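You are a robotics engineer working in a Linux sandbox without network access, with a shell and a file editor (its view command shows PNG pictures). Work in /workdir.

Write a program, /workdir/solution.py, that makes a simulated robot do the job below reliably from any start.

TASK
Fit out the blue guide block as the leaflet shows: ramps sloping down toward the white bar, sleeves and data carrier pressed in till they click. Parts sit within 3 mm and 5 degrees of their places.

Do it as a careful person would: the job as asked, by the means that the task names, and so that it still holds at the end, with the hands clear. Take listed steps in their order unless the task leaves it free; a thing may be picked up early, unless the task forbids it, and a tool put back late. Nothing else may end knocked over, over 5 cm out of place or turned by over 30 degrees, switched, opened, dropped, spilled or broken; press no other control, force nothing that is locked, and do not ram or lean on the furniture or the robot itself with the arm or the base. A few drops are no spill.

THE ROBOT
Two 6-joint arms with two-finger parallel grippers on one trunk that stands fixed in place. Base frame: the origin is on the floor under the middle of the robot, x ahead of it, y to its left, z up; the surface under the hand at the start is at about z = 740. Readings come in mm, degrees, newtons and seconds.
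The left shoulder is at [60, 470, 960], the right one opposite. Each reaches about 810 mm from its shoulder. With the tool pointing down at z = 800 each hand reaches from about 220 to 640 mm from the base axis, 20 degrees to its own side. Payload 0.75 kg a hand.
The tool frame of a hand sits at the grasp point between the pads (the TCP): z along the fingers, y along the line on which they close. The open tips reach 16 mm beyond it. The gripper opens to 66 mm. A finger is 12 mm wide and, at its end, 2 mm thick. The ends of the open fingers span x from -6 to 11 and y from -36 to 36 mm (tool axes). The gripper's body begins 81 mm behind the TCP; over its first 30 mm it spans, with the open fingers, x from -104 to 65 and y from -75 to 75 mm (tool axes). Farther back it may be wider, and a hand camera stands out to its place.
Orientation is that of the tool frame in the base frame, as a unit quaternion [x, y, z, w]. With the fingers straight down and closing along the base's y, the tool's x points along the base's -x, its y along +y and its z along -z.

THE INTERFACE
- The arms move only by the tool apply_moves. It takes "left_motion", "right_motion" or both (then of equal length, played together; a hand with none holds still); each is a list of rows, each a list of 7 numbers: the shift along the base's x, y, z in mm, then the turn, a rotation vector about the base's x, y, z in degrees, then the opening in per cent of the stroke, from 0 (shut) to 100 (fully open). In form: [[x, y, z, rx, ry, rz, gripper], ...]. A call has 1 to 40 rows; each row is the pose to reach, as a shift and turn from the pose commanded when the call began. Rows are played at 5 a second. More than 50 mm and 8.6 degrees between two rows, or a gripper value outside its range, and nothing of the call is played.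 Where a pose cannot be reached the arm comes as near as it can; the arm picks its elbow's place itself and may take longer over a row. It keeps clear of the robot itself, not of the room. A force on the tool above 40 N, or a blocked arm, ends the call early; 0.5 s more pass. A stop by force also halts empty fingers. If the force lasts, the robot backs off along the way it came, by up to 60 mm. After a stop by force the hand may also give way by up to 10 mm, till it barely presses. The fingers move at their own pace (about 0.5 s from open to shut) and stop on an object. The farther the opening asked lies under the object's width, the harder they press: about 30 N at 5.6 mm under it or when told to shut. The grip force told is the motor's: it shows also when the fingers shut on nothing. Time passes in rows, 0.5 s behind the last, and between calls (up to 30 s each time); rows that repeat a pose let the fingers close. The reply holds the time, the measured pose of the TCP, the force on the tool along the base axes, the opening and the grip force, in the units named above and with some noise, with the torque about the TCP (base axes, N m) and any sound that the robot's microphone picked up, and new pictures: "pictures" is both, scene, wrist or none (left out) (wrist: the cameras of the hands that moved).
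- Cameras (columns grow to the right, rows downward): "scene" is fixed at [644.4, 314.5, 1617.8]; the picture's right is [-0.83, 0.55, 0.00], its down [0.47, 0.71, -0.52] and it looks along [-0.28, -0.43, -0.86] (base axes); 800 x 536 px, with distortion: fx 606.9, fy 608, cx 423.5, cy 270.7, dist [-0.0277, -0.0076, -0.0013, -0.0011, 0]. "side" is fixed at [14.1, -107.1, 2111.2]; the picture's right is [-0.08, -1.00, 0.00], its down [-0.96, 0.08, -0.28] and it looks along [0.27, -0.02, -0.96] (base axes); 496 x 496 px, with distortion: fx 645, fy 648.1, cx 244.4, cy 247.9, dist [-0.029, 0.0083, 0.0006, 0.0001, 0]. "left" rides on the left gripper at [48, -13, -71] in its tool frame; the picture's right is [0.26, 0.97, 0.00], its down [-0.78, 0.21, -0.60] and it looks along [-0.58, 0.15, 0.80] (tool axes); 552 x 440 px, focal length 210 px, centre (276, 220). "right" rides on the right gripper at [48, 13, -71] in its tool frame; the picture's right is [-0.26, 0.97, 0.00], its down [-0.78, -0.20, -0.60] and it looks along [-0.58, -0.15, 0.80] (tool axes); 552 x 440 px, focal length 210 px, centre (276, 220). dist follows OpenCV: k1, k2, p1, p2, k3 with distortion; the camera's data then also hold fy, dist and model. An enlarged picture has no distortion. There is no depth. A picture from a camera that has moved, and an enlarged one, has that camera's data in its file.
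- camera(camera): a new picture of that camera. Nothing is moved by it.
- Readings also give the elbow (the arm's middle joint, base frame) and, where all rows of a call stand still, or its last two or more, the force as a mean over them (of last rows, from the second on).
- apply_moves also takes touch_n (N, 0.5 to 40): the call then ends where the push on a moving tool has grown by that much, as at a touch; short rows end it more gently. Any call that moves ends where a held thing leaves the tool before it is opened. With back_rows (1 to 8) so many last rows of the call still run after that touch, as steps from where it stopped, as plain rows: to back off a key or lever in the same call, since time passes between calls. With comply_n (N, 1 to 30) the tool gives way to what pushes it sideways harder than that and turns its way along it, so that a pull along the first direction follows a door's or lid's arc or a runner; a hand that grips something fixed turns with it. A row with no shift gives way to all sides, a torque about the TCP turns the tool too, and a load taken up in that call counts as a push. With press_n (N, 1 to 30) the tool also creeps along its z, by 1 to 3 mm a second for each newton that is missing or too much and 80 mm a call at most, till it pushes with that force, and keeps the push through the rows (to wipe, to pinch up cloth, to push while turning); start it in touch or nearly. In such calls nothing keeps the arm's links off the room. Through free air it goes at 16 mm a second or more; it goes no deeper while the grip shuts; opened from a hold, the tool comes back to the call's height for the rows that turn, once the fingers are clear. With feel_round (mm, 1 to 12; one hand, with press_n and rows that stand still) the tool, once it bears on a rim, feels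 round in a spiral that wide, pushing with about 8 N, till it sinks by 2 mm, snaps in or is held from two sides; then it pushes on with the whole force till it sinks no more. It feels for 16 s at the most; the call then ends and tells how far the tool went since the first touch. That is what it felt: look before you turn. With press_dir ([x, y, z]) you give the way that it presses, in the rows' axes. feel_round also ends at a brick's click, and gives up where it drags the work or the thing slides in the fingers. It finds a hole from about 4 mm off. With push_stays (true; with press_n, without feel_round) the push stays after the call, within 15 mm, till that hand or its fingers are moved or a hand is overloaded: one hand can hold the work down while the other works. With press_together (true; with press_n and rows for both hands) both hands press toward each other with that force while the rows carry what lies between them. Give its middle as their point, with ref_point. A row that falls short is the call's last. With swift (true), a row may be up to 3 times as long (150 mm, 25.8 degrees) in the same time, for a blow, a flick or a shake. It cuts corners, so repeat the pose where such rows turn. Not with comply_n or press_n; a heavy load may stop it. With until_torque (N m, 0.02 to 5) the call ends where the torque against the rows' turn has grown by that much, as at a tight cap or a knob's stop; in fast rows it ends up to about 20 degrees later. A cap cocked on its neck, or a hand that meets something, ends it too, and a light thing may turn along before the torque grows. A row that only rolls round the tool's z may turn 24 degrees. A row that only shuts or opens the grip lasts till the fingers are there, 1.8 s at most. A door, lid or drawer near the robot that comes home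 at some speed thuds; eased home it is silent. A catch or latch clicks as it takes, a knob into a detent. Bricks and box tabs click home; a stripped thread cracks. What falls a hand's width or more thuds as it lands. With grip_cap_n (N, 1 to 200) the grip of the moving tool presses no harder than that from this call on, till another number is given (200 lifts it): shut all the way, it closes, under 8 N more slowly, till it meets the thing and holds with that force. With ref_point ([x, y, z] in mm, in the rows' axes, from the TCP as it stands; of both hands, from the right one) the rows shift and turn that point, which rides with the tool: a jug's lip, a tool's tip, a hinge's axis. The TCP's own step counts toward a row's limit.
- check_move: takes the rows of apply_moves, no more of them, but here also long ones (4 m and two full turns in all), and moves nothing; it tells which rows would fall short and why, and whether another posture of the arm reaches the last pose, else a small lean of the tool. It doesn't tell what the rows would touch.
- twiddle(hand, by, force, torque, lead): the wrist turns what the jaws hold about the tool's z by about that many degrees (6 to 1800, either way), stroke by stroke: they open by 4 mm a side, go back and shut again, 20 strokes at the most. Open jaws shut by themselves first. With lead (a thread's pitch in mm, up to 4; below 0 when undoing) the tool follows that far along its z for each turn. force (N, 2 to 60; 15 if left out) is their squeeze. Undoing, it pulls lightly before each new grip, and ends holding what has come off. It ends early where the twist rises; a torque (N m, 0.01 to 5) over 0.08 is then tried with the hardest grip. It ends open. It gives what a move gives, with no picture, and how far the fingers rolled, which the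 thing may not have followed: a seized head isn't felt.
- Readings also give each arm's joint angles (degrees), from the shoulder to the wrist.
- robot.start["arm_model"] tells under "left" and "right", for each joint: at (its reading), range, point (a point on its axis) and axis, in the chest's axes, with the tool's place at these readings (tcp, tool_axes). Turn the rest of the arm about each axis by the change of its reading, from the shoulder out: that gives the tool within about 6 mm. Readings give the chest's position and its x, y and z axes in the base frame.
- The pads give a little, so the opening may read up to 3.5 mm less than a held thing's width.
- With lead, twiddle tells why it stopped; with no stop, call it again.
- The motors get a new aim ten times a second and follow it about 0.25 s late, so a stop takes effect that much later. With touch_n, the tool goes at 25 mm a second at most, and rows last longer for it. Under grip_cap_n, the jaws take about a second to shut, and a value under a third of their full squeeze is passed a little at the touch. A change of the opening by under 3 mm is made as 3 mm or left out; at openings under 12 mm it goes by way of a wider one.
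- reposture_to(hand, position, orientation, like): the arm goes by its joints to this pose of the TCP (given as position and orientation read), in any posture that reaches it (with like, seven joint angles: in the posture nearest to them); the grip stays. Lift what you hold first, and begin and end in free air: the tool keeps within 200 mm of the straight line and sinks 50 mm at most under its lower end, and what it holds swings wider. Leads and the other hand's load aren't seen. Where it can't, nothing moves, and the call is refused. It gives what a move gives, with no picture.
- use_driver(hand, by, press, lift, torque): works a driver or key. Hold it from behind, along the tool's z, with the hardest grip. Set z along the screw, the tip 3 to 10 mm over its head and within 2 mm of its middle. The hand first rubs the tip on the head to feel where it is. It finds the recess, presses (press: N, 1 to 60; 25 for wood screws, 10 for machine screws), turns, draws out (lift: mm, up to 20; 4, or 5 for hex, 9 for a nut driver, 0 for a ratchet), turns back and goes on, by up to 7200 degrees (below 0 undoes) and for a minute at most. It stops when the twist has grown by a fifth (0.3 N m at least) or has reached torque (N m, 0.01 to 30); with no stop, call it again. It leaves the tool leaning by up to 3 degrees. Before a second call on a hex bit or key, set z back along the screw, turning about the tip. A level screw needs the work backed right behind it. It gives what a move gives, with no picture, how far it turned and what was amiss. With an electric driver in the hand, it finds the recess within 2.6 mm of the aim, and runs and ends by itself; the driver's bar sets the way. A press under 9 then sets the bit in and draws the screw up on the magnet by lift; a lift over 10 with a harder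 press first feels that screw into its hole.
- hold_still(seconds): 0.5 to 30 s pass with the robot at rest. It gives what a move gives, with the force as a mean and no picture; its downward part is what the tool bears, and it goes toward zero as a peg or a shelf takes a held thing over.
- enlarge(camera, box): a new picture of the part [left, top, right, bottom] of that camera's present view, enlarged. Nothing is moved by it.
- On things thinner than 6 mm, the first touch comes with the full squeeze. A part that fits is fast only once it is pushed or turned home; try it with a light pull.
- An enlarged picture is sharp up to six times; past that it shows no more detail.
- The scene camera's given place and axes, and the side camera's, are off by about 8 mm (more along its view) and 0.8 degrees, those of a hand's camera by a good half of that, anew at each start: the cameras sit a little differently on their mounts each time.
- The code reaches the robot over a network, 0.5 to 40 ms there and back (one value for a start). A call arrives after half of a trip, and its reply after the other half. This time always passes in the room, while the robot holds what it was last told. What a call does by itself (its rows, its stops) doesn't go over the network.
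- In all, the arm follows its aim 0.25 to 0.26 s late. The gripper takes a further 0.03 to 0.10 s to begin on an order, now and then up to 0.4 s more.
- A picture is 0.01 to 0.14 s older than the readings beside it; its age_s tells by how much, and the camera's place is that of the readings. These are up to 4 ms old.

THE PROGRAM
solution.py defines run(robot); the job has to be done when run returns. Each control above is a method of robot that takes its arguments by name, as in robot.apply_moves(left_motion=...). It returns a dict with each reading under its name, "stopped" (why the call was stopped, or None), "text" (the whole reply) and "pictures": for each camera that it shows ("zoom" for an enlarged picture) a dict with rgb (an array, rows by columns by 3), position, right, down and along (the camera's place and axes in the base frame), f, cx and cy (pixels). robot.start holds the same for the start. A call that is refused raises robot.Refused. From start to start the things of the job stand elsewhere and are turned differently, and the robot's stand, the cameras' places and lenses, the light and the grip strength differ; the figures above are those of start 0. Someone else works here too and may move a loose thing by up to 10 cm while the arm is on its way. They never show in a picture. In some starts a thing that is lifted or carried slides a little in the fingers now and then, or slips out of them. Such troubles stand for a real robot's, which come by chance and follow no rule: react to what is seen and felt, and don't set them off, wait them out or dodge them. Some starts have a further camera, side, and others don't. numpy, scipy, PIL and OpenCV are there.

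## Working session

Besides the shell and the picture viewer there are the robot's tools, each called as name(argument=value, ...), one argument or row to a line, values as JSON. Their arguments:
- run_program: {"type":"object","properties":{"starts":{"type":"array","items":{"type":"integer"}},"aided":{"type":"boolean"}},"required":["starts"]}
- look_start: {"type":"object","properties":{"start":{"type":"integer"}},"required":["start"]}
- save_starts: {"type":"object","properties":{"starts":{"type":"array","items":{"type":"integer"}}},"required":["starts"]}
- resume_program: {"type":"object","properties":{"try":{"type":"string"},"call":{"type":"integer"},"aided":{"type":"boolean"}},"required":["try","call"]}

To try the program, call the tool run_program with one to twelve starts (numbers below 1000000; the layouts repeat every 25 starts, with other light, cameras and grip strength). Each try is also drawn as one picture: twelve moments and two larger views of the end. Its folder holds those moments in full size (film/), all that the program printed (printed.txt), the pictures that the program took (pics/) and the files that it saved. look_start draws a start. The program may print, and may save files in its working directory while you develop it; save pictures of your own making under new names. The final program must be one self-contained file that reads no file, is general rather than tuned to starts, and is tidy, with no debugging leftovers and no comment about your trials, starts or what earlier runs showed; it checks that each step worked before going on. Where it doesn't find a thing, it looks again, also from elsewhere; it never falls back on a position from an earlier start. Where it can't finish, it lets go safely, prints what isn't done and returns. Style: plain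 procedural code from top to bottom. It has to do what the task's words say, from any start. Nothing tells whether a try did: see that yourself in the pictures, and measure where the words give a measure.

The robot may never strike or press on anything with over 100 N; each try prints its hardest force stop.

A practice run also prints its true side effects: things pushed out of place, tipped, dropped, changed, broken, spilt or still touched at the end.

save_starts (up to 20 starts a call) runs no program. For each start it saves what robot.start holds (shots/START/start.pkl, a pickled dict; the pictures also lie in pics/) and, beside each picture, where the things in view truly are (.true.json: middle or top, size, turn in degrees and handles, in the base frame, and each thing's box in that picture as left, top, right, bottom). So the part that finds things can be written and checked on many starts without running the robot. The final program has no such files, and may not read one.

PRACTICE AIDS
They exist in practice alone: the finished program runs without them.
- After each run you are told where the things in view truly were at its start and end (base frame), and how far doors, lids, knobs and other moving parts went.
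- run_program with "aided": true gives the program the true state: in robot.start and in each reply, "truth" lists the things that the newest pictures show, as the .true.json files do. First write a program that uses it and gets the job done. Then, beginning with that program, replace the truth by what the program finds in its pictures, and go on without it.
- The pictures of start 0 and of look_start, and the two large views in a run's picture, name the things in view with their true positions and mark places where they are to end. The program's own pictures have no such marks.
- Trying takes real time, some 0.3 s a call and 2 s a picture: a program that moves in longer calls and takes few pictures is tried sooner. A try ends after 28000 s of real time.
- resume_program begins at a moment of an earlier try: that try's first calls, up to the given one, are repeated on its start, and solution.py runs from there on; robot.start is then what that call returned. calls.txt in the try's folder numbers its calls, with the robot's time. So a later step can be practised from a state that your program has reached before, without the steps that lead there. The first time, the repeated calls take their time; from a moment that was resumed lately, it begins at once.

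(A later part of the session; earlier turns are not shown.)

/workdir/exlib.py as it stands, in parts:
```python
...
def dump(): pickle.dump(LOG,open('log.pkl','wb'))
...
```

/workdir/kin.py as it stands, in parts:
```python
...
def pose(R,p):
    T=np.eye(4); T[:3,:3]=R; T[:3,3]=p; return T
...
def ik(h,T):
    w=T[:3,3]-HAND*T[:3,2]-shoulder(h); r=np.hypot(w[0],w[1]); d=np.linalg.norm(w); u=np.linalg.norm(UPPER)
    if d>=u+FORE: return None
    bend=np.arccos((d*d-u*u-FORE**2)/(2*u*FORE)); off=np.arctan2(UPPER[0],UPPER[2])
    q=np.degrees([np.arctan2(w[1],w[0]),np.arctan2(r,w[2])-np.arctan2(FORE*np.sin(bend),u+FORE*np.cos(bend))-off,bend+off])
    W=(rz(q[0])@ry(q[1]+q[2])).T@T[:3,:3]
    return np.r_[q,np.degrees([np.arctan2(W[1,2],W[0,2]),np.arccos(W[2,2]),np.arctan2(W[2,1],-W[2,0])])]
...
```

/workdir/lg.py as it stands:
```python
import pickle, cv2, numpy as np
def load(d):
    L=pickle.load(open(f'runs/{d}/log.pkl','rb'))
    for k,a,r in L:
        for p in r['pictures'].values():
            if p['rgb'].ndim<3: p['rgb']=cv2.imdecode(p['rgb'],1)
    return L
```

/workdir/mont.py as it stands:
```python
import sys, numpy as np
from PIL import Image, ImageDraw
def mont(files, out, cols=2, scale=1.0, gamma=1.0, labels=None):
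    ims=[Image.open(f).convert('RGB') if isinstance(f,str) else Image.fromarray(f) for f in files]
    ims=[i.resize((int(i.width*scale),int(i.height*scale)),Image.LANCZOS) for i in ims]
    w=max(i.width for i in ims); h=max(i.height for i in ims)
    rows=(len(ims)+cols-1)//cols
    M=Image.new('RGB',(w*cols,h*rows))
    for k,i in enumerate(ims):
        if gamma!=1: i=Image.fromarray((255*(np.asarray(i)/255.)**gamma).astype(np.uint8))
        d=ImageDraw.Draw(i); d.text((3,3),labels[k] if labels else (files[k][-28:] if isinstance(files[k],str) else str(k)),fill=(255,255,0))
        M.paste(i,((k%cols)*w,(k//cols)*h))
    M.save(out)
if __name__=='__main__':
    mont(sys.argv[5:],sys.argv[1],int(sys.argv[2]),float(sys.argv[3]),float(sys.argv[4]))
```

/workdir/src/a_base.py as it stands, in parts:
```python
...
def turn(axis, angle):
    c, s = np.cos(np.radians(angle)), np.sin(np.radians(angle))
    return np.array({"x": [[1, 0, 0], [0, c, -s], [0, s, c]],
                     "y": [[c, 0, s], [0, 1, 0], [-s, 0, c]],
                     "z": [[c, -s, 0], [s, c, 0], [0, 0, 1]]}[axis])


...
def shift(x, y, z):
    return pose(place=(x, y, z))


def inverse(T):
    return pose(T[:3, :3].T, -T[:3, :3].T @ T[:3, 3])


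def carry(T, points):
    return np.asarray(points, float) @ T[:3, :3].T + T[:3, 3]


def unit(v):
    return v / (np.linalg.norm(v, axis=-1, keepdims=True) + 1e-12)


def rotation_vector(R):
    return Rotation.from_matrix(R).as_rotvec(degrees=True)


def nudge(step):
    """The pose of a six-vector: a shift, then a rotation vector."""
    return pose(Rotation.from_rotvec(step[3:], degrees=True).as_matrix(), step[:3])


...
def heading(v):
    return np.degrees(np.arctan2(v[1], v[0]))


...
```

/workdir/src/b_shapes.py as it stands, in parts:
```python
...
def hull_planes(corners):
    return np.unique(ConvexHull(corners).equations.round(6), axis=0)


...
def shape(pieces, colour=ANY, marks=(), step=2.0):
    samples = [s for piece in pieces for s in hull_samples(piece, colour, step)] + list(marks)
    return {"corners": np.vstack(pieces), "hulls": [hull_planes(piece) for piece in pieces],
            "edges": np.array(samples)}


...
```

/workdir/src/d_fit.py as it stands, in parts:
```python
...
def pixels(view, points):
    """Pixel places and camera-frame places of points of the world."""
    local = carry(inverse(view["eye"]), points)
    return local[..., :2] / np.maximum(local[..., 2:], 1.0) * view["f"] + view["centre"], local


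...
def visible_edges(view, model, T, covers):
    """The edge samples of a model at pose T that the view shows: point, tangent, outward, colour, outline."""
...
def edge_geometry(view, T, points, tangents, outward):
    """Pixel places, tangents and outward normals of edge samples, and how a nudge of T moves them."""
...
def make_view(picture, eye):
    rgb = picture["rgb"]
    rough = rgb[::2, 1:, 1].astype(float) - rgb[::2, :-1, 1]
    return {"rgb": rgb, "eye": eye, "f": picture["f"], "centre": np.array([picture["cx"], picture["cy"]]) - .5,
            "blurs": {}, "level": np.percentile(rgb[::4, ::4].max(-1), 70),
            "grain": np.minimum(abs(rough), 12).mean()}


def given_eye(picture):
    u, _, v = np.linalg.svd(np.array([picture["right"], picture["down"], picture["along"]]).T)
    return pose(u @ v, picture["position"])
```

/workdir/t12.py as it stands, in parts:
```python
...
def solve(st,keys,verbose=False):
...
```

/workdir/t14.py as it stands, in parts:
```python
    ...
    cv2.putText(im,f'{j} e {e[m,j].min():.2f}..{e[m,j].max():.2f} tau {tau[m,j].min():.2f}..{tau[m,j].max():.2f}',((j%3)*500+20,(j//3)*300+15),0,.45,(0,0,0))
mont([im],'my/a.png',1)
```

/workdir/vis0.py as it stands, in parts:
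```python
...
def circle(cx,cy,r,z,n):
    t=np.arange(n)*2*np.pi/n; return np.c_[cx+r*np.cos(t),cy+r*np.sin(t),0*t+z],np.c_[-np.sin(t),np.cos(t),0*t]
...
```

```bash
cd /workdir; head -c 4500 runs/008_start2/printed.txt
```

```text
sync left [-0.29  1.41 -0.35  0.08  0.34 -0.42] None 2.0
sync right [ 0.18  0.06 -0.07  0.15  0.19  0.35] None 3.7
same [ 0.16 -0.18  0.43  0.13 -0.06  0.28] [-2.62  0.06 -0.93] [ 0.05  0.26 -0.17] 5.8
same [ 0.15  0.04  0.22  0.1  -0.17  0.28] [-1.42  0.72 -1.38] [ 0.07  0.17 -0.17] 7.9
same [ 0.12  0.11 -0.04  0.11  0.04  0.27] [-0.74  1.   -0.65] [ 0.07  0.19 -0.19] 10.0
same [ 0.13  0.05  0.17  0.02 -0.07  0.29] [-1.21  0.4  -1.28] [-0.01  0.18 -0.17] 12.1
same [ 0.14  0.13 -0.15  0.03  0.1   0.33] [-0.38  1.19 -0.25] [ 0.04  0.13 -0.19] 14.2
same [ 0.07  0.26 -0.3   0.08  0.18  0.23] [ 0.27  1.12 -0.49] [ 0.03  0.19 -0.19] 16.3
still [ 0.06  0.26 -0.26  0.08  0.16  0.23] [ 0.15  1.01 -0.75] [ 0.01  0.21 -0.19] 17.2
still [ 0.04  0.25 -0.2   0.06  0.18  0.22] [-0.01  0.62 -1.  ] [-0.04  0.25 -0.2 ] 18.2
still [ 0.03  0.27 -0.18  0.08  0.2   0.22] [-0.16  0.5  -1.28] [-0.07  0.31 -0.21] 19.1
tiny [ 0.08  0.33 -0.22 -0.01  0.25  0.25] [-0.26  0.58 -1.58] [-0.17  0.32 -0.16] 19.9
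tiny [ 0.07  0.33 -0.18 -0.01  0.21  0.25] [-0.29  0.46 -1.78] [-0.18  0.32 -0.17] 20.6
tiny [ 0.07  0.33 -0.13 -0.01  0.16  0.25] [-0.36  0.39 -1.99] [-0.17  0.32 -0.17] 21.4
tiny [ 0.06  0.33 -0.1  -0.02  0.14  0.25] [-0.38  0.29 -2.16] [-0.18  0.32 -0.17] 22.1
tiny [ 0.06  0.36 -0.07 -0.02  0.08  0.25] [-0.35  0.24 -2.47] [-0.19  0.32 -0.17] 22.9
tiny [ 0.05  0.36 -0.05 -0.03  0.06  0.25] [-0.37  0.14 -2.63] [-0.2   0.32 -0.18] 23.6
0.1 [ 0.06  0.36 -0.02 -0.03  0.04  0.25] [-0.47  0.13 -2.75] [-0.2   0.33 -0.17] 24.4
0.1 [ 0.05  0.37  0.   -0.03  0.03  0.25] [-0.48  0.03 -2.94] [-0.21  0.34 -0.18] 25.1
0.1 [ 0.02  0.35 -0.   -0.05  0.09  0.25] [-0.43 -0.29 -2.81] [-0.25  0.36 -0.19] 25.9
0.1 [ 0.03  0.36  0.01 -0.06  0.1   0.25] [-0.57 -0.33 -2.99] [-0.27  0.38 -0.19] 26.6
0.3 [ 0.02  0.37  0.02 -0.05  0.05  0.25] [-0.47 -0.32 -3.05] [-0.25  0.36 -0.19] 27.4
0.3 [ 0.02  0.37  0.04 -0.06  0.07  0.25] [-0.6  -0.45 -3.24] [-0.29  0.39 -0.19] 28.1
0.3 [ 0.05  0.39  0.16 -0.03  0.03  0.25] [-1.22 -0.5  -3.97] [-0.31  0.49 -0.18] 28.9
0.3 [ 0.05  0.39  0.22 -0.03 -0.08  0.25] [-1.15 -0.51 -4.18] [-0.29  0.44 -0.19] 29.6
1 [ 0.04  0.39  0.24 -0.03 -0.08  0.25] [-1.25 -0.61 -4.36] [-0.3   0.46 -0.19] 30.4
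1 [ 0.04  0.39  0.26 -0.03 -0.08  0.25] [-1.34 -0.7  -4.46] [-0.32  0.48 -0.19] 31.1
1 [ 0.04  0.39  0.31 -0.03 -0.11  0.25] [-1.45 -0.81 -4.67] [-0.33  0.49 -0.19] 31.9
1 [ 0.04  0.39  0.32 -0.04 -0.1   0.25] [-1.54 -0.9  -4.77] [-0.34  0.51 -0.19] 32.6
slow [ 0.02  0.08  0.1  -0.01  0.08  0.2 ] [-0.8  -0.41 -1.28] [-0.12  0.24 -0.17] 36.1
slow [ 0.04  0.03  0.22 -0.02 -0.12  0.21] [-0.83 -0.27 -1.37] [-0.05  0.12 -0.15] 39.6
slow [ 0.02  0.07  0.34 -0.01 -0.22  0.23] [-1.05 -0.62 -2.24] [-0.07  0.18 -0.2 ] 43.1
slow [-0.04 -0.06  0.13  0.07  0.13  0.2 ] [-0.81 -0.78 -0.41] [-0.03  0.23 -0.26] 46.6
grip [ 0.03  0.16  0.15 -0.03  0.23  0.25] [-1.49 -0.89 -2.3 ] [-0.3   0.45 -0.19] 47.8
grip [0.03 0.16 0.13 0.09 0.31 0.26] [-1.8  -0.8  -2.29] [-0.25  0.58 -0.27] 49.3
grip [ 0.03  0.15  0.2  -0.03  0.04  0.24] [-1.17 -0.68 -2.34] [-0.2   0.33 -0.19] 50.5
grip [0.04 0.15 0.2  0.05 0.12 0.31] [-1.6  -0.6  -2.41] [-0.18  0.45 -0.27] 52.1
touch [-0.02  0.27 -0.38  0.04  0.51 -0.03] [ 0.18  0.11 -0.41] [-0.22  0.34 -0.  ] 55.4
touch [ 0.1   0.39 -0.32 -0.02  0.36  0.02] [-0.22  0.74 -1.59] [-0.27  0.34  0.09] 58.7
touch [ 0.06  0.34 -0.18 -0.06  0.33  0.01] [-0.47  0.09 -1.94] [-0.33  0.36  0.08] 62.0
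touch [ 0.06  0.04 -0.09  0.    0.48  0.  ] [-1.19 -0.28 -0.19] [-0.25  0.34  0.06] 65.3
```

```bash
cd /workdir; cat > src/c_arm.py <<'E'
# ---------------------------------------------------------------- the arms and what is learnt about them

SIDE = {"left": 1.0, "right": -1.0}
UPPER_ARM, FOREARM, HAND_LENGTH = np.array([59.55, 0.0, 300.0]), 300.0, 199.7
LOWEST, HIGHEST = np.array([-120, -60, 22, -100, 16, -165]), np.array([120, 66, 160, 100, 120, 165])
ARM = {hand: {} for hand in SIDE}

# The unknowns: the block's x, y and turn; for each arm the errors of its joint readings, of its
# foot and of its camera's mount; the errors of the fixed cameras.
SLOTS = {"block": np.arange(3), "left": np.arange(3, 18), "right": np.arange(18, 33),
         "scene": np.arange(33, 39), "side": np.arange(39, 45)}
BLOCK_SPREAD = [15.0, 15.0, 4.0]
ARM_SPREAD = [1, 1, 1, 3, 3, 3] + [4, 3, 3] + [4, 4, 5, .4, .4, .4]
FIXED_SPREAD = [7, 7, 12, .8, .8, .8]
KNOWN = {}


def shoulder(hand):
    return np.array([60.0, 470.0 * SIDE[hand], 960.0])


def chain(hand, q):
    """The tool's pose at these joint angles, and the elbow's and the wrist's places."""
    upper = turn("z", q[0]) @ turn("y", q[1])
    fore = upper @ turn("y", q[2]) @ turn("z", q[3])
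    tool = fore @ turn("y", q[4]) @ turn("z", q[5])
    elbow = shoulder(hand) + upper @ UPPER_ARM
    wrist = elbow + FOREARM * fore[:, 2]
    return pose(tool, wrist + HAND_LENGTH * tool[:, 2]), elbow, wrist


def tool_pose(hand, q, values=None):
    """Where the tool truly is when the joints read q."""
    errors = (KNOWN["values"] if values is None else values)[SLOTS[hand]]
    return shift(*errors[6:9]) @ chain(hand, q + errors[:6])[0]


def joints_for(hand, T):
    """The joint readings that truly put the tool at T (one pose or a stack); NaN where it is out of reach."""
    errors = KNOWN["values"][SLOTS[hand]]
    x, y, z = np.moveaxis(T[..., :3, 3] - HAND_LENGTH * T[..., :3, 2] - shoulder(hand) - errors[6:9], -1, 0)
    upper, kink = np.linalg.norm(UPPER_ARM), np.arctan2(UPPER_ARM[0], UPPER_ARM[2])
    cosine = (x * x + y * y + z * z - upper ** 2 - FOREARM ** 2) / (2 * upper * FOREARM)
    bend = np.arccos(np.where(abs(cosine) < 1, cosine, np.nan))
    waist = np.arctan2(y, x)
    lift = np.arctan2(np.hypot(x, y), z) - np.arctan2(FOREARM * np.sin(bend), upper + FOREARM * cosine)
    c, s, pitch_c, pitch_s = np.cos(waist), np.sin(waist), np.cos(lift + bend), np.sin(lift + bend)
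    fore = np.array([[c * pitch_c, s * pitch_c, -pitch_s], [-s, c, 0 * c], [c * pitch_s, s * pitch_s, pitch_c]])
    W = np.einsum("ij...,...jk->ik...", fore, T[..., :3, :3])
    q = [waist, lift - kink, bend + kink,
         np.arctan2(W[1, 2], W[0, 2]), np.arccos(np.clip(W[2, 2], -1, 1)), np.arctan2(W[2, 1], -W[2, 0])]
    return np.degrees(np.stack(q, -1)) - errors[:6]


def joint_margin(q):
    return np.nan_to_num(np.minimum(q - LOWEST, HIGHEST - q).min(-1), nan=-99.0)


def read_joints(hand, reply):
    """The joint angles of a reply, made finer by its readings of the tool's and the elbow's places."""
    flip = -SIDE[hand]
    q = np.array(reply[hand + "_joint angles"])[[0, 1, 3, 4, 5, 6]] * [flip, 1, 1, flip, 1, flip]
    tool = pose(Rotation.from_quat(reply[hand + "_orientation"]).as_matrix(), reply[hand + "_position"])

    def misses(change):
        T, elbow, _ = chain(hand, q + change)
        return np.r_[gap(tool, T), elbow - reply[hand + "_elbow"], 1.7 * change]

    return q - np.linalg.lstsq(slopes(misses, np.zeros(6), range(6)), misses(np.zeros(6)), rcond=None)[0]


def slopes(function, values, which):
    here, rates = function(values), []
    for i in which:
        rates.append((function(values + .01 * (np.arange(len(values)) == i)) - here) / .01)
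    return np.array(rates).T


def mount(hand, values):
    """The hand camera's pose in the tool's frame."""
    s = SIDE[hand]
    right, along = unit(np.array([.257 * s, .9664, 0])), unit(np.array([-.5777, .1536 * s, .8016]))
    down = unit(np.cross(along, right))
    return pose(np.c_[np.cross(down, along), down, along], (48, -13 * s, -71)) @ nudge(values[SLOTS[hand]][9:])


def block_pose(values=None):
    x, y, angle = (KNOWN["values"] if values is None else values)[SLOTS["block"]]
    return pose(turn("z", angle), (x, y, BLOCK_Z))


def forget_all():
    KNOWN["values"] = np.zeros(45)
    KNOWN["doubt"] = np.diag(np.square(BLOCK_SPREAD + 2 * ARM_SPREAD + 2 * FIXED_SPREAD))


def reset_block(x, y, angle):
    KNOWN["values"][:3] = x, y, angle
    KNOWN["doubt"][:3], KNOWN["doubt"][:, :3] = 0, 0
    KNOWN["doubt"][:3, :3] = np.diag(np.square(BLOCK_SPREAD))


E
cat > src/e_sight.py <<'E'
# ---------------------------------------------------------------- looking

# One finger, y counted outward from its half of the opening.
FINGER_CORNERS = np.array([[-4.8, .5, 16], [4.8, .5, 16], [-4.8, 2, 16], [4.8, 2, 16], [14.7, 6.9, -37.6],
                           [21.4, 7.9, -56], [-38, 12, -51], [-38, 20, -51], [13.8, 24.4, -30], [19, 27, -58]])


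def finger_corners(opening, side):
    return (FINGER_CORNERS + [0, opening / 2, 0]) * [1, side, 1]


def camera_pose(view, values=None):
    values = KNOWN["values"] if values is None else values
    camera = view["camera"]
    if camera in SIDE:
        return tool_pose(camera, view["joints"], values) @ mount(camera, values)
    return view["given"] @ nudge(values[SLOTS[camera]])


def as_view(camera, picture):
    view = dict(make_view(picture, None), camera=camera, given=given_eye(picture))
    if camera in SIDE:
        view.update(joints=ARM[camera]["joints"], opening=ARM[camera]["opening"])
    view["eye"] = camera_pose(view)
    return view


def finger_covers(view):
    if view["camera"] not in SIDE:
        return []
    hulls = [hull_planes(finger_corners(view["opening"], side)) for side in (-1, 1)]
    return [(view["eye"] @ inverse(mount(view["camera"], KNOWN["values"])), hulls)]


def learn(view, slots, expected, model, covers, least):
    """Fit a model whose pose follows from the unknowns, and refine these by it. Gives the fit, or None."""
    values, doubt = KNOWN["values"], KNOWN["doubt"]
    eye = view["eye"] = camera_pose(view)

    def apparent(values):
        return eye @ inverse(camera_pose(view, values)) @ expected(values)

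    prior = apparent(values)
    rates = slopes(lambda v: gap(prior, apparent(v)), values, slots)
    wobble = slopes(lambda step: gap(prior, eye @ nudge(step) @ inverse(eye) @ prior), np.zeros(6), range(6))
    noise = wobble @ np.diag(np.square([.5, .5, .5, .12, .12, .12])) @ wobble.T
    spread = rates @ doubt[np.ix_(slots, slots)] @ rates.T + noise
    found = fit_widely(view, model, prior, spread, covers)
    if found["count"] < least or found["share"] < .5:
        return None
    blur = noise + np.linalg.inv(found["info"] + 1e-4 * np.linalg.inv(spread))
    seen = np.linalg.solve(found["info"] + 1e-4 * np.linalg.inv(spread),
                           (found["info"] + np.linalg.inv(spread)) @ gap(prior, found["pose"]))
    better = values
    for _ in range(3):
        rates = slopes(lambda v: gap(prior, apparent(v)), better, slots)
        gain = doubt[:, slots] @ rates.T @ np.linalg.inv(rates @ doubt[np.ix_(slots, slots)] @ rates.T + blur)
        better = values + gain @ (seen - gap(prior, apparent(better)) + rates @ (better - values)[slots])
    doubt = doubt - gain @ rates @ doubt[slots]
    KNOWN.update(values=better, doubt=(doubt + doubt.T) / 2)
    view["eye"] = camera_pose(view)
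    return dict(found, pose=view["eye"] @ inverse(eye) @ found["pose"])


def fit_widely(view, model, prior, spread, covers):
    """As fit, but from several first guesses where the prior leaves the edges far off."""
    spread = np.asarray(spread, float)
    spread = spread if spread.ndim == 2 else np.diag(spread ** 2)
    points, tangents, outward, _, _ = visible_edges(view, model, prior, covers)
    if len(points) < 8:
        return {"pose": prior, "info": np.zeros((6, 6)), "share": 0.0, "count": 0}
    rates = edge_geometry(view, prior, points, tangents, outward)[3]
    root = np.linalg.cholesky(spread)
    _, sizes, ways = np.linalg.svd(rates @ root / np.sqrt(len(points)), full_matrices=False)
    reach = np.clip(3.5 * np.linalg.norm(sizes), 3, 14)
    steps = [np.zeros(6)]
    for size, way in zip(sizes[:3], ways):
        if size > 3.5:
            steps = [step + k * root @ way for step in steps for k in (0, -1.3, 1.3)]
    fits = [fit(view, model, prior @ nudge(step), spread, covers, reach, prior) for step in steps]
    best = max(fits, key=lambda found: found["count"] * found["share"])
    return best if len(fits) == 1 else fit(view, model, best["pose"], spread, covers, 3, prior)


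def see_block(view, covers=()):
    slots = np.r_[SLOTS["block"], SLOTS[view["camera"]]]
    return learn(view, slots, block_pose, BLOCK, finger_covers(view) + list(covers), 80)


E
cat > dv.py <<'E'
import pickle, json, glob, time
import kin
from lg import load
from mont import mont
for f in sorted(glob.glob('/workdir/src/[a-y]_*.py')): exec(compile(open(f).read(),f,'exec'))
np.set_printoptions(precision=2,suppress=True,linewidth=200)
def show(view,fits,k=1,gamma=.7,crop=None):
    im=cv2.resize((255*(view['rgb']/255.)**gamma).astype(np.uint8),None,fx=k,fy=k,interpolation=cv2.INTER_CUBIC); allu=[]
    for f in fits:
        if not f or 'dbg' not in f: continue
        for u,c in zip((f['dbg'][0]+.5)*k-.5,f['dbg'][4]):
            cv2.circle(im,(int(u[0]*8),int(u[1]*8)),7,(int(255*(1-c)),int(255*c),0),-1,cv2.LINE_AA,3); allu.append(u)
    if crop and allu:
        c=np.mean(allu,0); im=cv2.getRectSubPix(im,(crop,crop),(float(c[0]),float(c[1])))
    return im
def truthB(r):
    th=[t for t in r['truth'] if t['name']=='guide block'][0]; return pose(turn('z',th['yaw']),[*th['centre'][:2],825])
def setarm(r):
    for h in SIDE: ARM[h].update(joints=read_joints(h,r),opening=r[h+'_gripper_width'])
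E
cat > t15.py <<'E'
from dv import *
out={}
for st in (0,3,10):
    L=load(f'005_start{st}'); B=truthB(L[0][2]); forget_all(); reset_block(B[0,3]+5,B[1,3]-5,heading(B[:,0])+1); n={h:0 for h in SIDE}; V={h:[] for h in SIDE}; E=[]
    for k,a,r in L:
        if k=='move' and r['pictures'] and a['tag']=='cal':
            h=a['h']; setarm(r); v=as_view(h,r['pictures'][h]); e0=v['eye']; B0=block_pose(); t=time.time(); f=see_block(v); n[h]+=1
            if f is None: print(st,h,n[h],'fail'); continue
            tcp=tool_pose(h,v['joints'])[:3,3]; seen=inverse(v['eye'])@f['pose']; X=carry(inverse(block_pose()),tcp)*[1,1,0]
            err=carry(e0@seen,X)-carry(B0,X); V[h].append(v)
            if n[h]>5: E.append(err)
            if n[h] in(1,2,3,5,26):
                tc=lambda x:inverse(mount(h,x))[:3,3]; J=slopes(tc,KNOWN['values'],range(45))
                print(st,h,n[h],f['count'],f['share'].round(2),'err',err,'tcp',tc(KNOWN['values']),np.sqrt(np.diag(J@KNOWN['doubt']@J.T)),round(time.time()-t,2))
    print('rms',np.sqrt(np.mean(np.square(E),0)),np.abs(E).max(0))
    for h in V:
        for v in V[h]: v['blurs']={}
    out[st]=(dict(KNOWN),{h:V[h][:8] for h in V})
pickle.dump(out,open('my/ekf.pkl','wb'))
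E
export OMP_NUM_THREADS=1; python3 t15.py
```

```text
0 right 1 299 0.89 err [-1.68 -3.37 -7.81] tcp [ 0.2  -2.67 88.27] [3.94 3.85 4.46] 0.42
0 right 2 498 0.92 err [-7.9   7.65  2.44] tcp [-0.11  1.93 94.53] [0.89 2.68 3.4 ] 0.11
0 right 3 460 0.89 err [-2.12 -1.27 -0.52] tcp [ 0.23 -0.32 95.68] [0.64 1.44 2.21] 0.05
0 right 5 560 0.92 err [-0.53  1.44  0.65] tcp [ 0.4  -1.38 96.69] [0.41 0.9  1.13] 0.04
0 right 26 422 0.9 err [-0.03  0.93 -0.1 ] tcp [ 0.47 -1.81 97.2 ] [0.15 0.36 0.4 ] 0.03
0 left 1 411 0.9 err [-2.64  1.83 -4.43] tcp [ 0.12 -1.14 88.83] [3.83 3.74 4.46] 0.53
0 left 2 295 0.83 err [ 0.59  0.48 -0.43] tcp [ 0.07 -1.27 89.77] [0.76 1.83 2.9 ] 0.19
0 left 3 407 0.75 err [ 0.57 -0.65 -0.97] tcp [-0.1  -1.42 89.6 ] [0.48 1.22 2.15] 0.04
0 left 5 606 0.86 err [0.12 0.54 0.66] tcp [-0.12 -0.83 88.96] [0.39 0.81 1.08] 0.04
0 left 26 399 0.91 err [-0.47 -0.3   0.75] tcp [ 0.05 -1.15 89.16] [0.14 0.31 0.35] 0.03
rms [0.25 0.34 0.41] [0.61 0.93 0.94]
3 right 1 136 0.64 err [-9.83 12.89 -0.87] tcp [ 0.27 -3.9  86.84] [3.95 3.74 4.71] 0.35
3 right 2 183 0.83 err [ 1.93 -1.34  1.91] tcp [ 0.59 -4.8  85.22] [2.16 2.88 1.99] 0.13
3 right 3 246 0.85 err [-1.83 -0.75  0.13] tcp [ 2.32 -6.81 86.53] [0.97 1.28 1.32] 0.04
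3 right 5 633 0.9 err [-0.75 -0.09  0.59] tcp [ 2.69 -6.7  86.83] [0.41 0.87 0.86] 0.03
3 right 26 340 0.81 err [-0.33 -0.04  0.13] tcp [ 2.66 -7.21 87.12] [0.16 0.33 0.39] 0.03
3 left 1 356 0.91 err [ 3.27 -1.14  7.15] tcp [ 0.03 -2.54 85.27] [3.58 3.8  4.59] 0.49
3 left 2 277 0.87 err [ 1.77 -0.3   0.41] tcp [-2.01 -2.6  82.27] [2.67 2.83 1.79] 0.05
3 left 3 433 0.92 err [-0.8  -5.12  0.62] tcp [-1.15 -0.02 83.32] [0.42 1.43 1.29] 0.1
3 left 5 355 0.77 err [ 0.89 -0.66 -0.92] tcp [-1.48  0.83 82.91] [0.31 0.75 0.9 ] 0.04
3 left 26 374 0.87 err [ 0.1   0.43 -0.6 ] tcp [-1.38  0.78 82.97] [0.14 0.34 0.36] 0.03
rms [0.27 0.32 0.39] [0.87 0.86 1.21]
10 right 1 83 0.51 err [-12.35  19.74 -10.54] tcp [ 0.81 -2.56 88.06] [3.96 3.75 4.75] 0.31
10 right 2 267 0.89 err [  0.46 -24.26  -1.7 ] tcp [ -0.01   0.89 102.34] [2.59 3.   2.17] 0.14
10 right 3 fail
10 right 4 fail
10 right 5 fail
10 right 6 fail
10 right 7 fail
10 right 8 fail
10 right 9 fail
10 right 11 fail
10 right 12 fail
10 right 13 fail
10 right 15 fail
10 right 16 fail
10 right 17 fail
10 right 18 fail
10 right 19 fail
10 right 20 fail
10 right 21 fail
10 right 22 fail
10 right 23 fail
10 right 24 fail
10 right 25 fail
10 right 26 fail
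10 left 1 398 0.91 err [-1.39  8.97 -0.06] tcp [ 3.69 -2.68 86.71] [3.48 3.8  4.61] 0.5
10 left 2 278 0.92 err [ 3.81  3.57 -3.16] tcp [ 0.81  3.54 90.41] [2.9  2.78 1.73] 0.04
10 left 3 415 0.88 err [-1.67  4.66 -0.1 ] tcp [-1.28  2.01 90.31] [0.4  1.47 1.24] 0.2
10 left 5 647 0.89 err [ 0.54  1.   -1.07] tcp [-1.28  0.35 91.49] [0.3  0.7  0.82] 0.04
10 left 26 408 0.9 err [-0.39 -0.31  0.07] tcp [-1.26  0.32 91.45] [0.15 0.35 0.35] 0.03
rms [2.15 1.62 1.1 ] [9.78 6.46 4.9 ]
```

```bash
cd /workdir; cat > t16.py <<'E'
from dv import *
D=pickle.load(open('my/ekf.pkl','rb')); ims=[]
for st,h in((0,'right'),(0,'left'),(3,'right'),(3,'left'),(10,'left')):
    KNOWN.update(D[st][0]); v=D[st][1][h][1]; k=3
    im=cv2.resize((255*(v['rgb']/255.)**.55).astype(np.uint8),None,fx=k,fy=k,interpolation=cv2.INTER_CUBIC); v['eye']=mount(h,KNOWN['values'])
    for s in(-1,1):
        C=finger_corners(v['opening'],s); u=(pixels(v,C)[0]+.5)*k-.5
        cv2.polylines(im,[cv2.convexHull((u*8).astype(np.int32))],True,(255,255,0),1,cv2.LINE_AA,3)
        for i,p in enumerate(u): cv2.putText(im,str(i),(int(p[0]),int(p[1])),0,.4,(255,0,0))
    ims.append(im[400:950,380:1280] if len(ims) else cv2.resize(im,None,fx=.416,fy=.416,interpolation=cv2.INTER_AREA))
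    if len(ims)==1: ims.append(im[400:950,380:1280])
mont(ims,'my/a.png',2)
E
python3 t16.py
```

```text
(no output)
```

View /workdir/my/a.png

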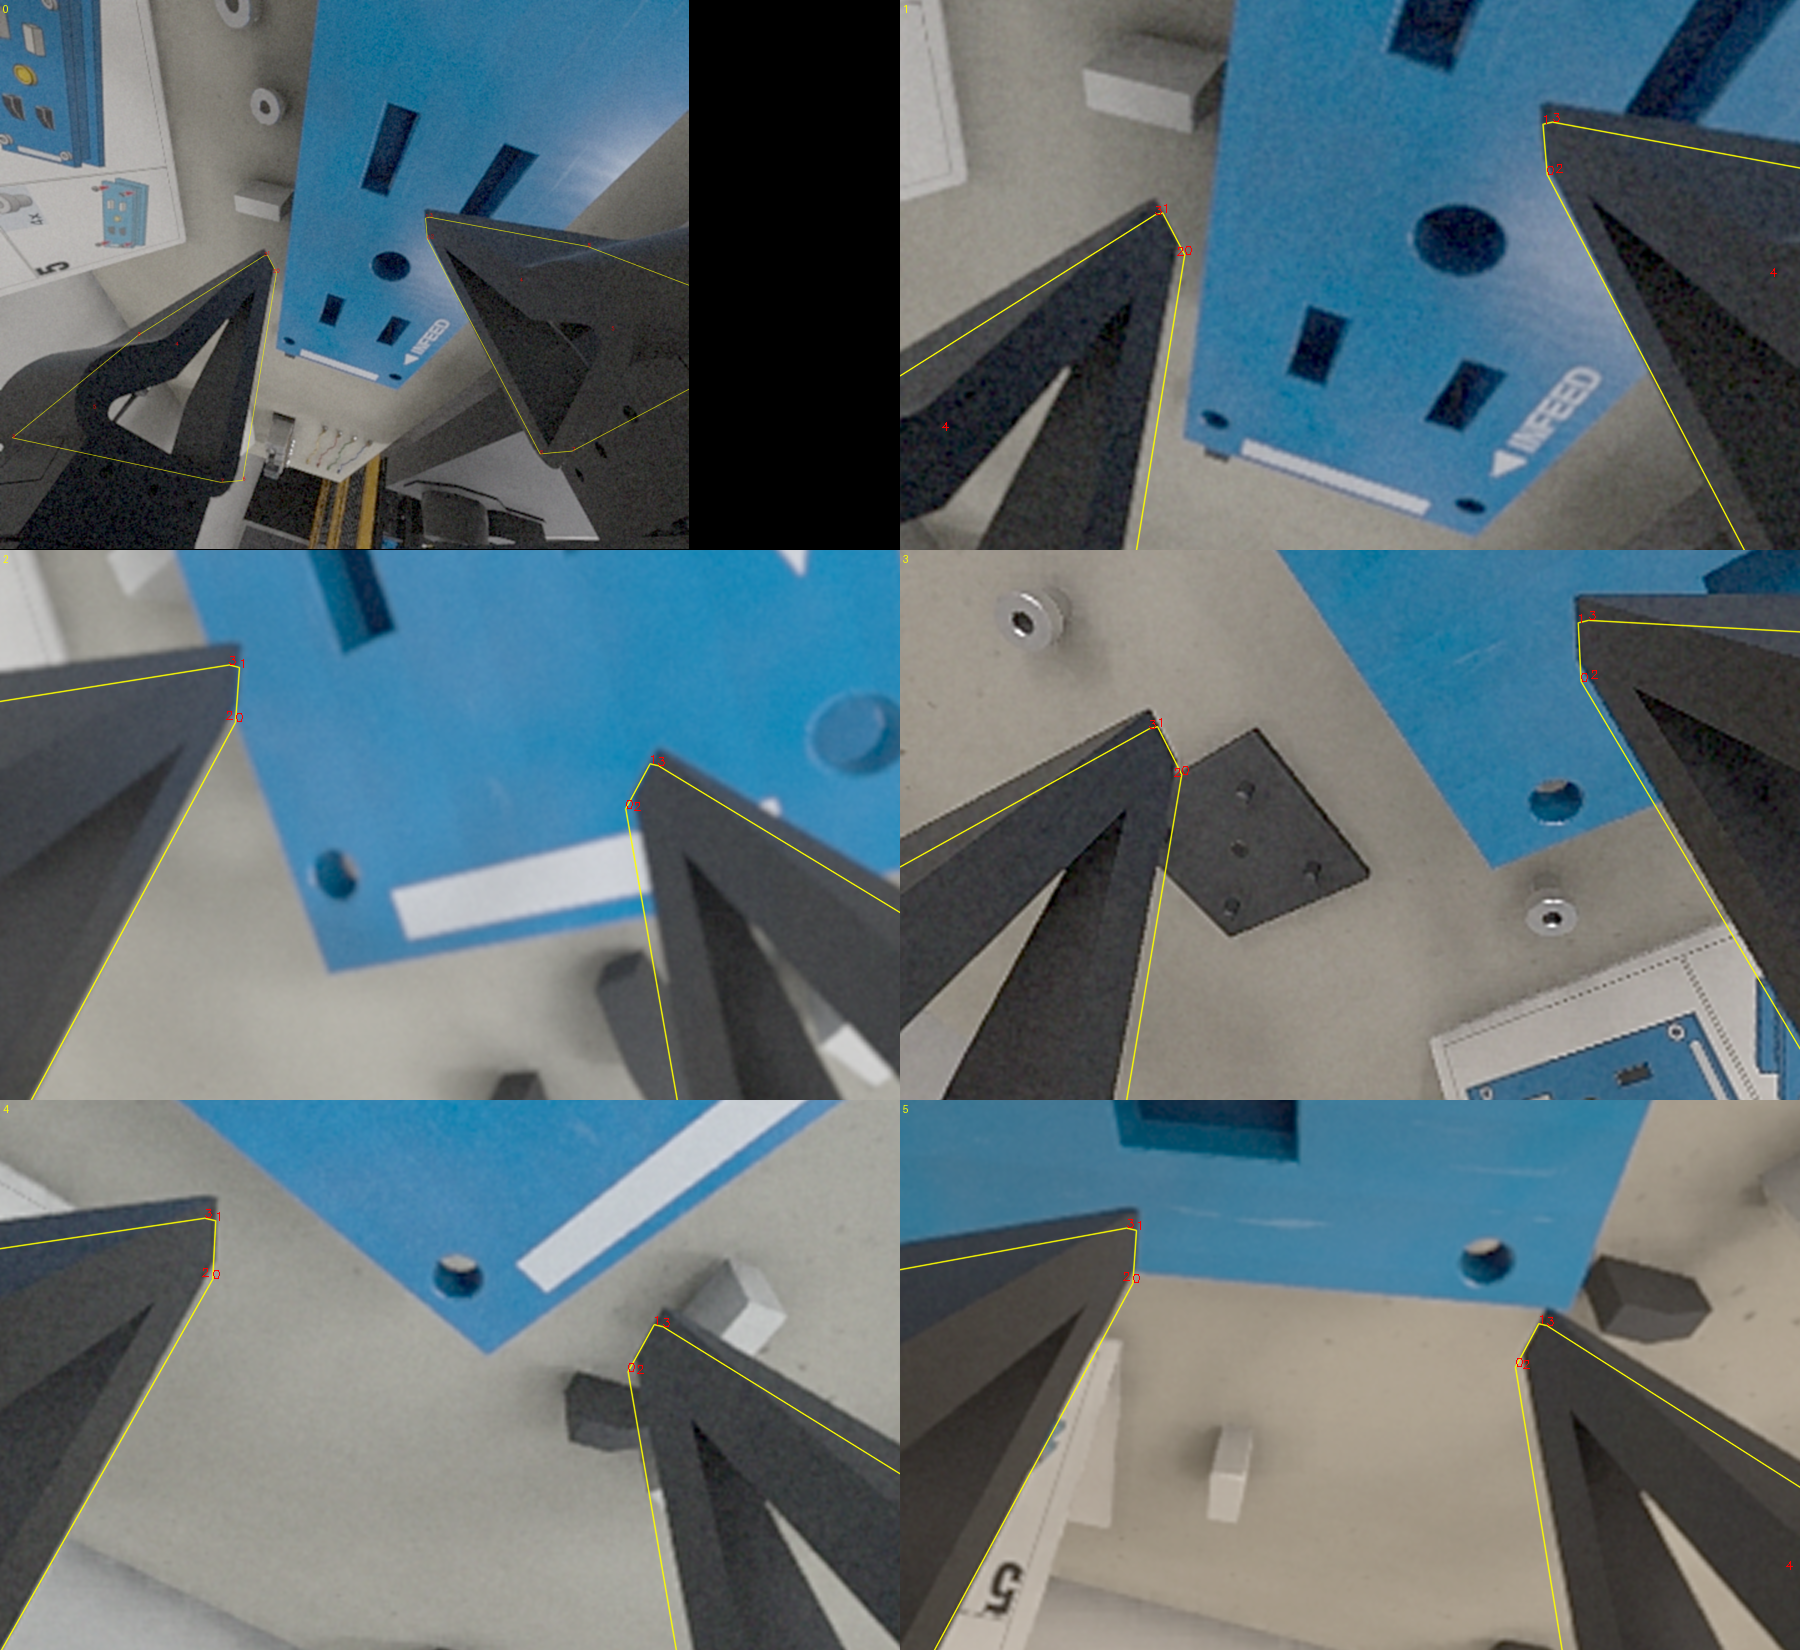

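```bash
cd /workdir; cat > t17.py <<'E'
from dv import *
from scipy.optimize import least_squares
D=pickle.load(open('my/ekf.pkl','rb'))
cams=((0,'right'),(0,'left'),(3,'right'),(3,'left'),(10,'left')); org=[(900,0),(0,550),(900,550),(0,1100),(900,1100)]
O={'apex':[(1158,198,1542,103),(240,644,659,748),(1150,709,1577,596),(216,1196,665,1307),(1137,1209,1549,1309)],
'corner':[(1182,243,1546,163),(235,708,632,797),(1174,760,1581,660),(211,1260,638,1355),(1133,1272,1522,1356)],
'hole':[(1133,301,1591,198),(184,744,684,849),(1127,810,1633,688),(156,1301,692,1421),(1038,1325,1572,1411)]}
for k,obs in O.items():
    def res(p):
        out=[]
        for (st,h),o,u in zip(cams,org,obs):
            v=dict(D[st][1][h][1]); v['eye']=mount(h,D[st][0]['values'])
            for s,uu in((-1,u[:2]),(1,u[2:])):
                out+=list((pixels(v,np.array([p[0],s*(p[1]+33),p[2]]))[0]+.5)*3-.5-(np.array(uu)-o+[380,400]))
        return np.array(out)
    s=least_squares(res,[0,1,16]); print(k,s.x,s.fun.std())
    s=least_squares(lambda p:res([*p,16]),[0,1]); print('  z16',s.x,s.fun.std(),s.fun.round())
E
python3 t17.py
```

```text
apex [ 8.09  0.63 16.34] 1.6456385933451574
  z16 [8.25 0.52] 1.6825071695522218 [-4. -1. -1.  1.  0.  2.  0. -2. -3. -1.  0.  4. -0.  1. -1. -1.  0.  0. -1. -2.]
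corner [-1.99  0.53 15.95] 2.184445567994386
  z16 [-2.02  0.55] 2.1836480377844016 [-4. -0.  0. -3.  1. -1.  1. -1.  0.  1. -0.  5.  1.  2. -2.  3. -0. -4.  0. -1.]
hole [-0.22  3.98 -0.06] 10.388361972724596
  z16 [-11.2   11.47] 15.25103249760626 [ 13. -10.  23.  -7. -21.  -3. -18.  -1.  12.   6.  21.  13. -20.  -3. -21.  -8.  24. -24. -16.  -6.]
```

```bash
cd /workdir; python3 - <<'E'
s=open('src/e_sight.py').read()
a=s.index('FINGER_CORNERS ='); b=s.index('def finger_corners')
s=s[:a]+'''FINGER_CORNERS = np.array([[-2, .5, 16], [8.2, .5, 16], [-2, 2, 16], [8.2, 2, 16], [18, 7, -38], [24, 8, -56],
                           [-36, 11, -51], [-36, 26, -58], [17, 24.5, -30], [22, 36, -45], [22, 36, -62]])


'''+s[b:]
open('src/e_sight.py','w').write(s)
E
cat > src/f_move.py <<'E'
# ---------------------------------------------------------------- moving

FULL_OPENING = 66.2
# How far the joints rest from their aims after turning up (first row) and down (second row).
FIRST_LAG = np.array([[-.12, 0.0, -.1, -.1, -.1, -.15], [.12, 1.8, .65, .1, .1, .15]])


def note(reply):
    for hand in SIDE:
        ARM[hand].update(joints=read_joints(hand, reply), opening=reply[hand + "_gripper_width"],
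                         force=np.array(reply[hand + "_ft_force"]))
    return reply


def tool_now(hand):
    return tool_pose(hand, ARM[hand]["joints"])


def rows_between(hand, start, goal, stride):
    """Joint places from start to goal, near enough to each other to be rows."""
    count = 1
    while True:
        places = np.linspace(start, goal, count + 1)
        poses = [chain(hand, q)[0] for q in places]
        steps = np.array([gap(a, b) for a, b in zip(poses, poses[1:])])
        excess = max(np.linalg.norm(steps[:, :3], axis=1).max() / stride,
                     np.linalg.norm(steps[:, 3:], axis=1).max() / 7.8, abs(goal - start).max() / count / 9)
        if excess <= 1:
            return list(places[1:])
        count = max(count + 1, int(count * excess))


def play(robot, hand, aims, **options):
    """Send the arm through these aims of its joints, as one call."""
    arm = ARM[hand]
    start = chain(hand, arm["aim"])[0]
    poses = [chain(hand, q)[0] for q in aims]
    rows = [np.r_[T[:3, 3] - start[:3, 3], rotation_vector(T[:3, :3] @ start[:3, :3].T), arm["grip"]].tolist()
            for T in poses]
    reply = note(robot.apply_moves(**{hand + "_motion": rows}, **options))
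    arm["aim"] = aims[-1]
    if reply["stopped"] or "press_n" in options:
        arm.update(aim=arm["joints"] - arm["lag"].mean(0), unsure=np.ones(6, bool))
    return reply


def follow(robot, hand, places, stride=45.0, **options):
    """Move the joints through these places, aiming past them by as much as friction holds them back."""
    arm = ARM[hand]
    aims, here, lag = [arm["aim"]], arm["joints"], arm["joints"] - arm["aim"]
    for place in places:
        way, before = place - here, here
        lag = np.where(abs(way) < .03, lag, np.where(way > 0, *arm["lag"]))
        aims += rows_between(hand, aims[-1], place - lag, stride)
        here = place
    aims = aims[1:] + aims[-1:]
    for first in range(0, len(aims), 19):
        reply = play(robot, hand, aims[first:first + 19], **options)
        if reply["stopped"]:
            return reply
    slid = (arm["joints"] - before) * np.sign(way) > .25
    miss = np.where(slid, arm["joints"] - arm["aim"] - np.where(way > 0, *arm["lag"]), 0)
    arm["aim"] = arm["aim"] + miss * arm["unsure"]
    arm["lag"] += np.array([way > 0, way <= 0]) * miss * ~arm["unsure"] * [.3, .6, .4, .15, .25, .15]
    arm["unsure"] &= ~slid
    return reply


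def line_to(hand, goal, step=25.0):
    """Joint places along the straight line from where the tool is to the goal."""
    start = tool_now(hand)
    way = gap(start, goal)
    count = int(np.linalg.norm(way[:3]) / step) + 1
    places = joints_for(hand, np.array([start @ nudge(way * (i + 1) / count) for i in range(count)]))
    return places[np.isfinite(places).all(1)]


def slide(robot, hand, goal, **options):
    return follow(robot, hand, line_to(hand, goal), **options)


def set_grip(robot, hand, opening, **options):
    ARM[hand]["grip"] = float(np.clip(100 * opening / FULL_OPENING, 0, 100))
    return play(robot, hand, [ARM[hand]["aim"]] * 2, **options)


def look(robot, camera):
    return as_view(camera, robot.camera(camera=camera)["pictures"][camera])


def look_closer(robot, view, point, times):
    """An enlarged view round a point of the world."""
    size = np.array(view["rgb"].shape[1::-1])
    half = size / 2 / times
    middle = np.clip(pixels(view, point)[0], half, size - half)
    reply = robot.enlarge(camera=view["camera"], box=np.r_[middle - half, middle + half].tolist())
    return as_view(view["camera"], reply["pictures"]["zoom"])


def facing(azimuth, tilt, roll):
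    """The tool's axes when it points down, leans by tilt toward the azimuth and is rolled about its z."""
    return turn("z", azimuth) @ turn("y", 180 - tilt) @ turn("z", roll)


def take_over(robot):
    forget_all()
    note(robot.start)
    for hand, arm in ARM.items():
        arm.update(aim=arm["joints"] - FIRST_LAG.mean(0), lag=FIRST_LAG.copy(), unsure=np.ones(6, bool), grip=100.0)


E
cat > devlib.py <<'E'
import pickle, traceback, time
np.set_printoptions(precision=2,suppress=True,linewidth=200)
LOG=[]
class Spy:
    def __init__(s,robot): s.r=robot; s.start=robot.start; s.Refused=robot.Refused; s.truth=robot.start.get('truth'); s.rec('start',{},robot.start)
    def rec(s,name,kw,r):
        d={k:v for k,v in r.items() if k!='pictures'}
        d['pictures']={c:{k:(v if k!='rgb' else cv2.imencode('.png',v)[1]) for k,v in p.items()} for c,p in r.get('pictures',{}).items()}
        d['known']=dict(KNOWN); d['known']={k:v.copy() for k,v in KNOWN.items()} if d['pictures'] else None
        if 'truth' in r and r['truth']: s.truth=r['truth']
        LOG.append((name,kw,d))
    def __getattr__(s,name):
        def call(**kw):
            r=getattr(s.r,name)(**kw); s.rec(name,kw,r)
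            if 'text' in r:
                extra=[l for l in r['text'].split('\n') if not l.startswith(('left_','right_','clock','chest','left joints','right joints'))] if name not in('enlarge','camera') else []
                if r.get('stopped') or extra: print('   #',len(LOG)-1,name,r.get('stopped'),extra)
            return r
        return call
def show(view,fits,k=1,gamma=.7):
    im=cv2.resize((255*(view['rgb']/255.)**gamma).astype(np.uint8),None,fx=k,fy=k,interpolation=cv2.INTER_CUBIC)
    for f in fits:
        if not f or 'dbg' not in f: continue
        for u,c in zip((f['dbg'][0]+.5)*k-.5,f['dbg'][4]): cv2.circle(im,(int(u[0]*8),int(u[1]*8)),7,(int(255*(1-c)),int(255*c),0),-1,cv2.LINE_AA,3)
    return im
def snap(name,view,fits): cv2.imwrite(f'dbg_{len(LOG)-1:03d}_{name}.png',show(view,fits)[...,::-1])
def run(robot):
    try: main(Spy(robot))
    except Exception as e: traceback.print_exc()
    pickle.dump(LOG,open('log.pkl','wb'))
E
cat > exp1.py <<'E'
NAMES={'data carrier':'carrier','ramp shoe':'ramp','flat shoe':'flat','bolt sleeve':'sleeve'}
def up(T,dz): return shift(0,0,dz)@T
def radial(h,X,tilt,roll,back=0): return pose(facing(heading(np.array(X)-shoulder(h)),tilt,roll),X)@shift(0,0,-back)
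def goto(robot,h,T): return follow(robot,h,[joints_for(h,T)])
def calib(robot,h):
    X=block_pose()[:3,3]+[-20,60*SIDE[h],0]
    for back,tilt,roll in((190,25,0),(150,15,70),(110,35,-60),(110,15,-140),(130,40,20),(100,15,0)):
        T=radial(h,X,tilt,roll*SIDE[h],back)
        if joint_margin(joints_for(h,T))<0: print('skip'); continue
        goto(robot,h,T); v=look(robot,h); f=see_block(v); print('cal',h,f and (f['count'],f['share'].round(2)))
def park(robot,h): goto(robot,h,radial(h,[290,450*SIDE[h],1030],0,0))
def err(h,T): return tool_now(h)[:3,3]-T[:3,3]
def pick(robot,h,kind,P,az,tilt,tipz,width):
    M=SHAPES[kind]; G=pose(facing(az,tilt,0),P[:3,3]+[0,0,tipz])@shift(-3.1,0,-16)
    goto(robot,h,up(G,130)); set_grip(robot,h,width+16); slide(robot,h,up(G,45))
    v=look(robot,h); z=look_closer(robot,v,P[:3,3]+[0,0,15],2.5); f=fit_widely(z,M,P,[2,2,.5,.3,.3,2],finger_covers(z)); snap('pre',z,[f])
    print('part',gap(P,f['pose']),f['share'].round(2)); G=shift(*(f['pose'][:3,3]-P[:3,3])*[1,1,0])@G; P=f['pose']
    for dz in(10,0): slide(robot,h,up(G,dz),stride=15); print(' err',err(h,up(G,dz)))
    r=set_grip(robot,h,0); print('grip',r[h+'_gripper_width'],r[h+'_grasp_force'],err(h,G),ARM[h]['force']); H=inverse(tool_now(h))@P
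    H=inhand(robot,h,kind,H,'closed')[0]
    slide(robot,h,up(G,130)); return inhand(robot,h,kind,H,'lifted')[0]
def inhand(robot,h,kind,H,tag):
    v=look(robot,h); P=tool_now(h)@H; z=look_closer(robot,v,carry(P,[0,0,15]),2.5)
    f=fit_widely(z,SHAPES[kind],P,[1,1,1,2,2,2],finger_covers(z)); snap(tag,z,[f]); print(tag,gap(P,f['pose']),f['share'].round(2),ARM[h]['opening'])
    return inverse(tool_now(h))@f['pose'],v,z
def insert(robot,h,kind,H,S,depth,offset=(0,0),rnd=True):
    def want(B,dz):
        P=B@S
        if rnd: P=P@pose(turn('z',heading((inverse(P)@tool_now(h)@H)[:3,0])))
        return up(shift(*offset,0)@P,dz)@inverse(H)
    rnd0=rnd; rnd=False; goto(robot,h,want(block_pose(),60)); rnd=rnd0
    for dz in(25,8,3):
        slide(robot,h,want(block_pose(),dz),stride=15)
        H,v,z=inhand(robot,h,kind,H,'hover'); f=see_block(v,[(tool_now(h)@H,SHAPES[kind]['hulls'])]); snap('block',v,[f])
        print('  rel',gap(f['pose']@S,tool_now(h)@H),f['count'],f['share'].round(2))
    for dz in np.arange(0,-depth-1,-3):
        r=slide(robot,h,want(f['pose'],dz),stride=10); print('  down',dz,gap(f['pose']@S,tool_now(h)@H),ARM[h]['force'],ARM[h]['opening'])
    H,v,z=inhand(robot,h,kind,H,'down'); print('  rel',gap(f['pose']@S,tool_now(h)@H)); return H
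def tr(robot,kind,near):
    robot.camera(camera='scene'); ts=[t for t in robot.truth if NAMES.get(t['name'])==kind]
    if ts: t=min(ts,key=lambda t:np.linalg.norm(np.array(t['centre'][:2])-near[:2])); print('TRUE',t['centre'],t['foot_top_z'],t['tilt'],t['yaw'])
def press(robot,h,X,top,az,tilt,opening):
    T=pose(facing(az,tilt,0),X+[0,0,top])@shift(-3.1,0,-16); slide(robot,h,up(T,20)); set_grip(robot,h,opening); slide(robot,h,up(T,5))
    for n in(5,10,15,20,25,30):
        r=play(robot,h,[ARM[h]['aim']]*6,press_n=n,press_dir=[0,0,-1]); print('  press',n,err(h,T),ARM[h]['force'],r['clock'])
    slide(robot,h,up(T,60)); v=look(robot,h); snap('after',look_closer(robot,v,X,2.5),[])
def main(robot):
    take_over(robot); TH=robot.start['truth']; b=[t for t in TH if t['name']=='guide block'][0]; reset_block(*b['centre'][:2],b['yaw'])
    def part(kind,near):
        t=min([t for t in TH if NAMES.get(t['name'])==kind],key=lambda t:np.linalg.norm(np.array(t['centre'][:2])-near))
        return shift(*(block_pose()[:2,3]-b['centre'][:2]),0)@pose(turn('z',t['yaw']),[*t['centre'][:2],t['foot_top_z'][0]])
    for h in SIDE: park(robot,h)
    for h in SIDE: calib(robot,h); park(robot,h)
    h='right'
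    for kind,near,tipz,w,xy,depth,top in(('carrier',[303,-322],14.5,36,(0,0),15,8),('sleeve',[366,-336],19.5,24,(160,-68),21,8)):
        P=part(kind,near); az=heading(P[:3,3]-shoulder(h)); H=pick(robot,h,kind,P,az,0,tipz,w)
        X=carry(block_pose(),[*xy,0]); az2=heading(X-shoulder(h)); S=inverse(block_pose())@pose(turn('z',az2-az)@P[:3,:3],X)
        H=insert(robot,h,kind,H,S,depth); tr(robot,kind,X); set_grip(robot,h,w+12); slide(robot,h,up(tool_now(h),40)); tr(robot,kind,X)
        press(robot,h,X,top,az2,0,14); slide(robot,h,up(tool_now(h),60)); park(robot,h); tr(robot,kind,X)
E
cat src/[a-y]_*.py devlib.py exp1.py > solution.py; python3 -c "import solution"
```

```text
(no output)
```

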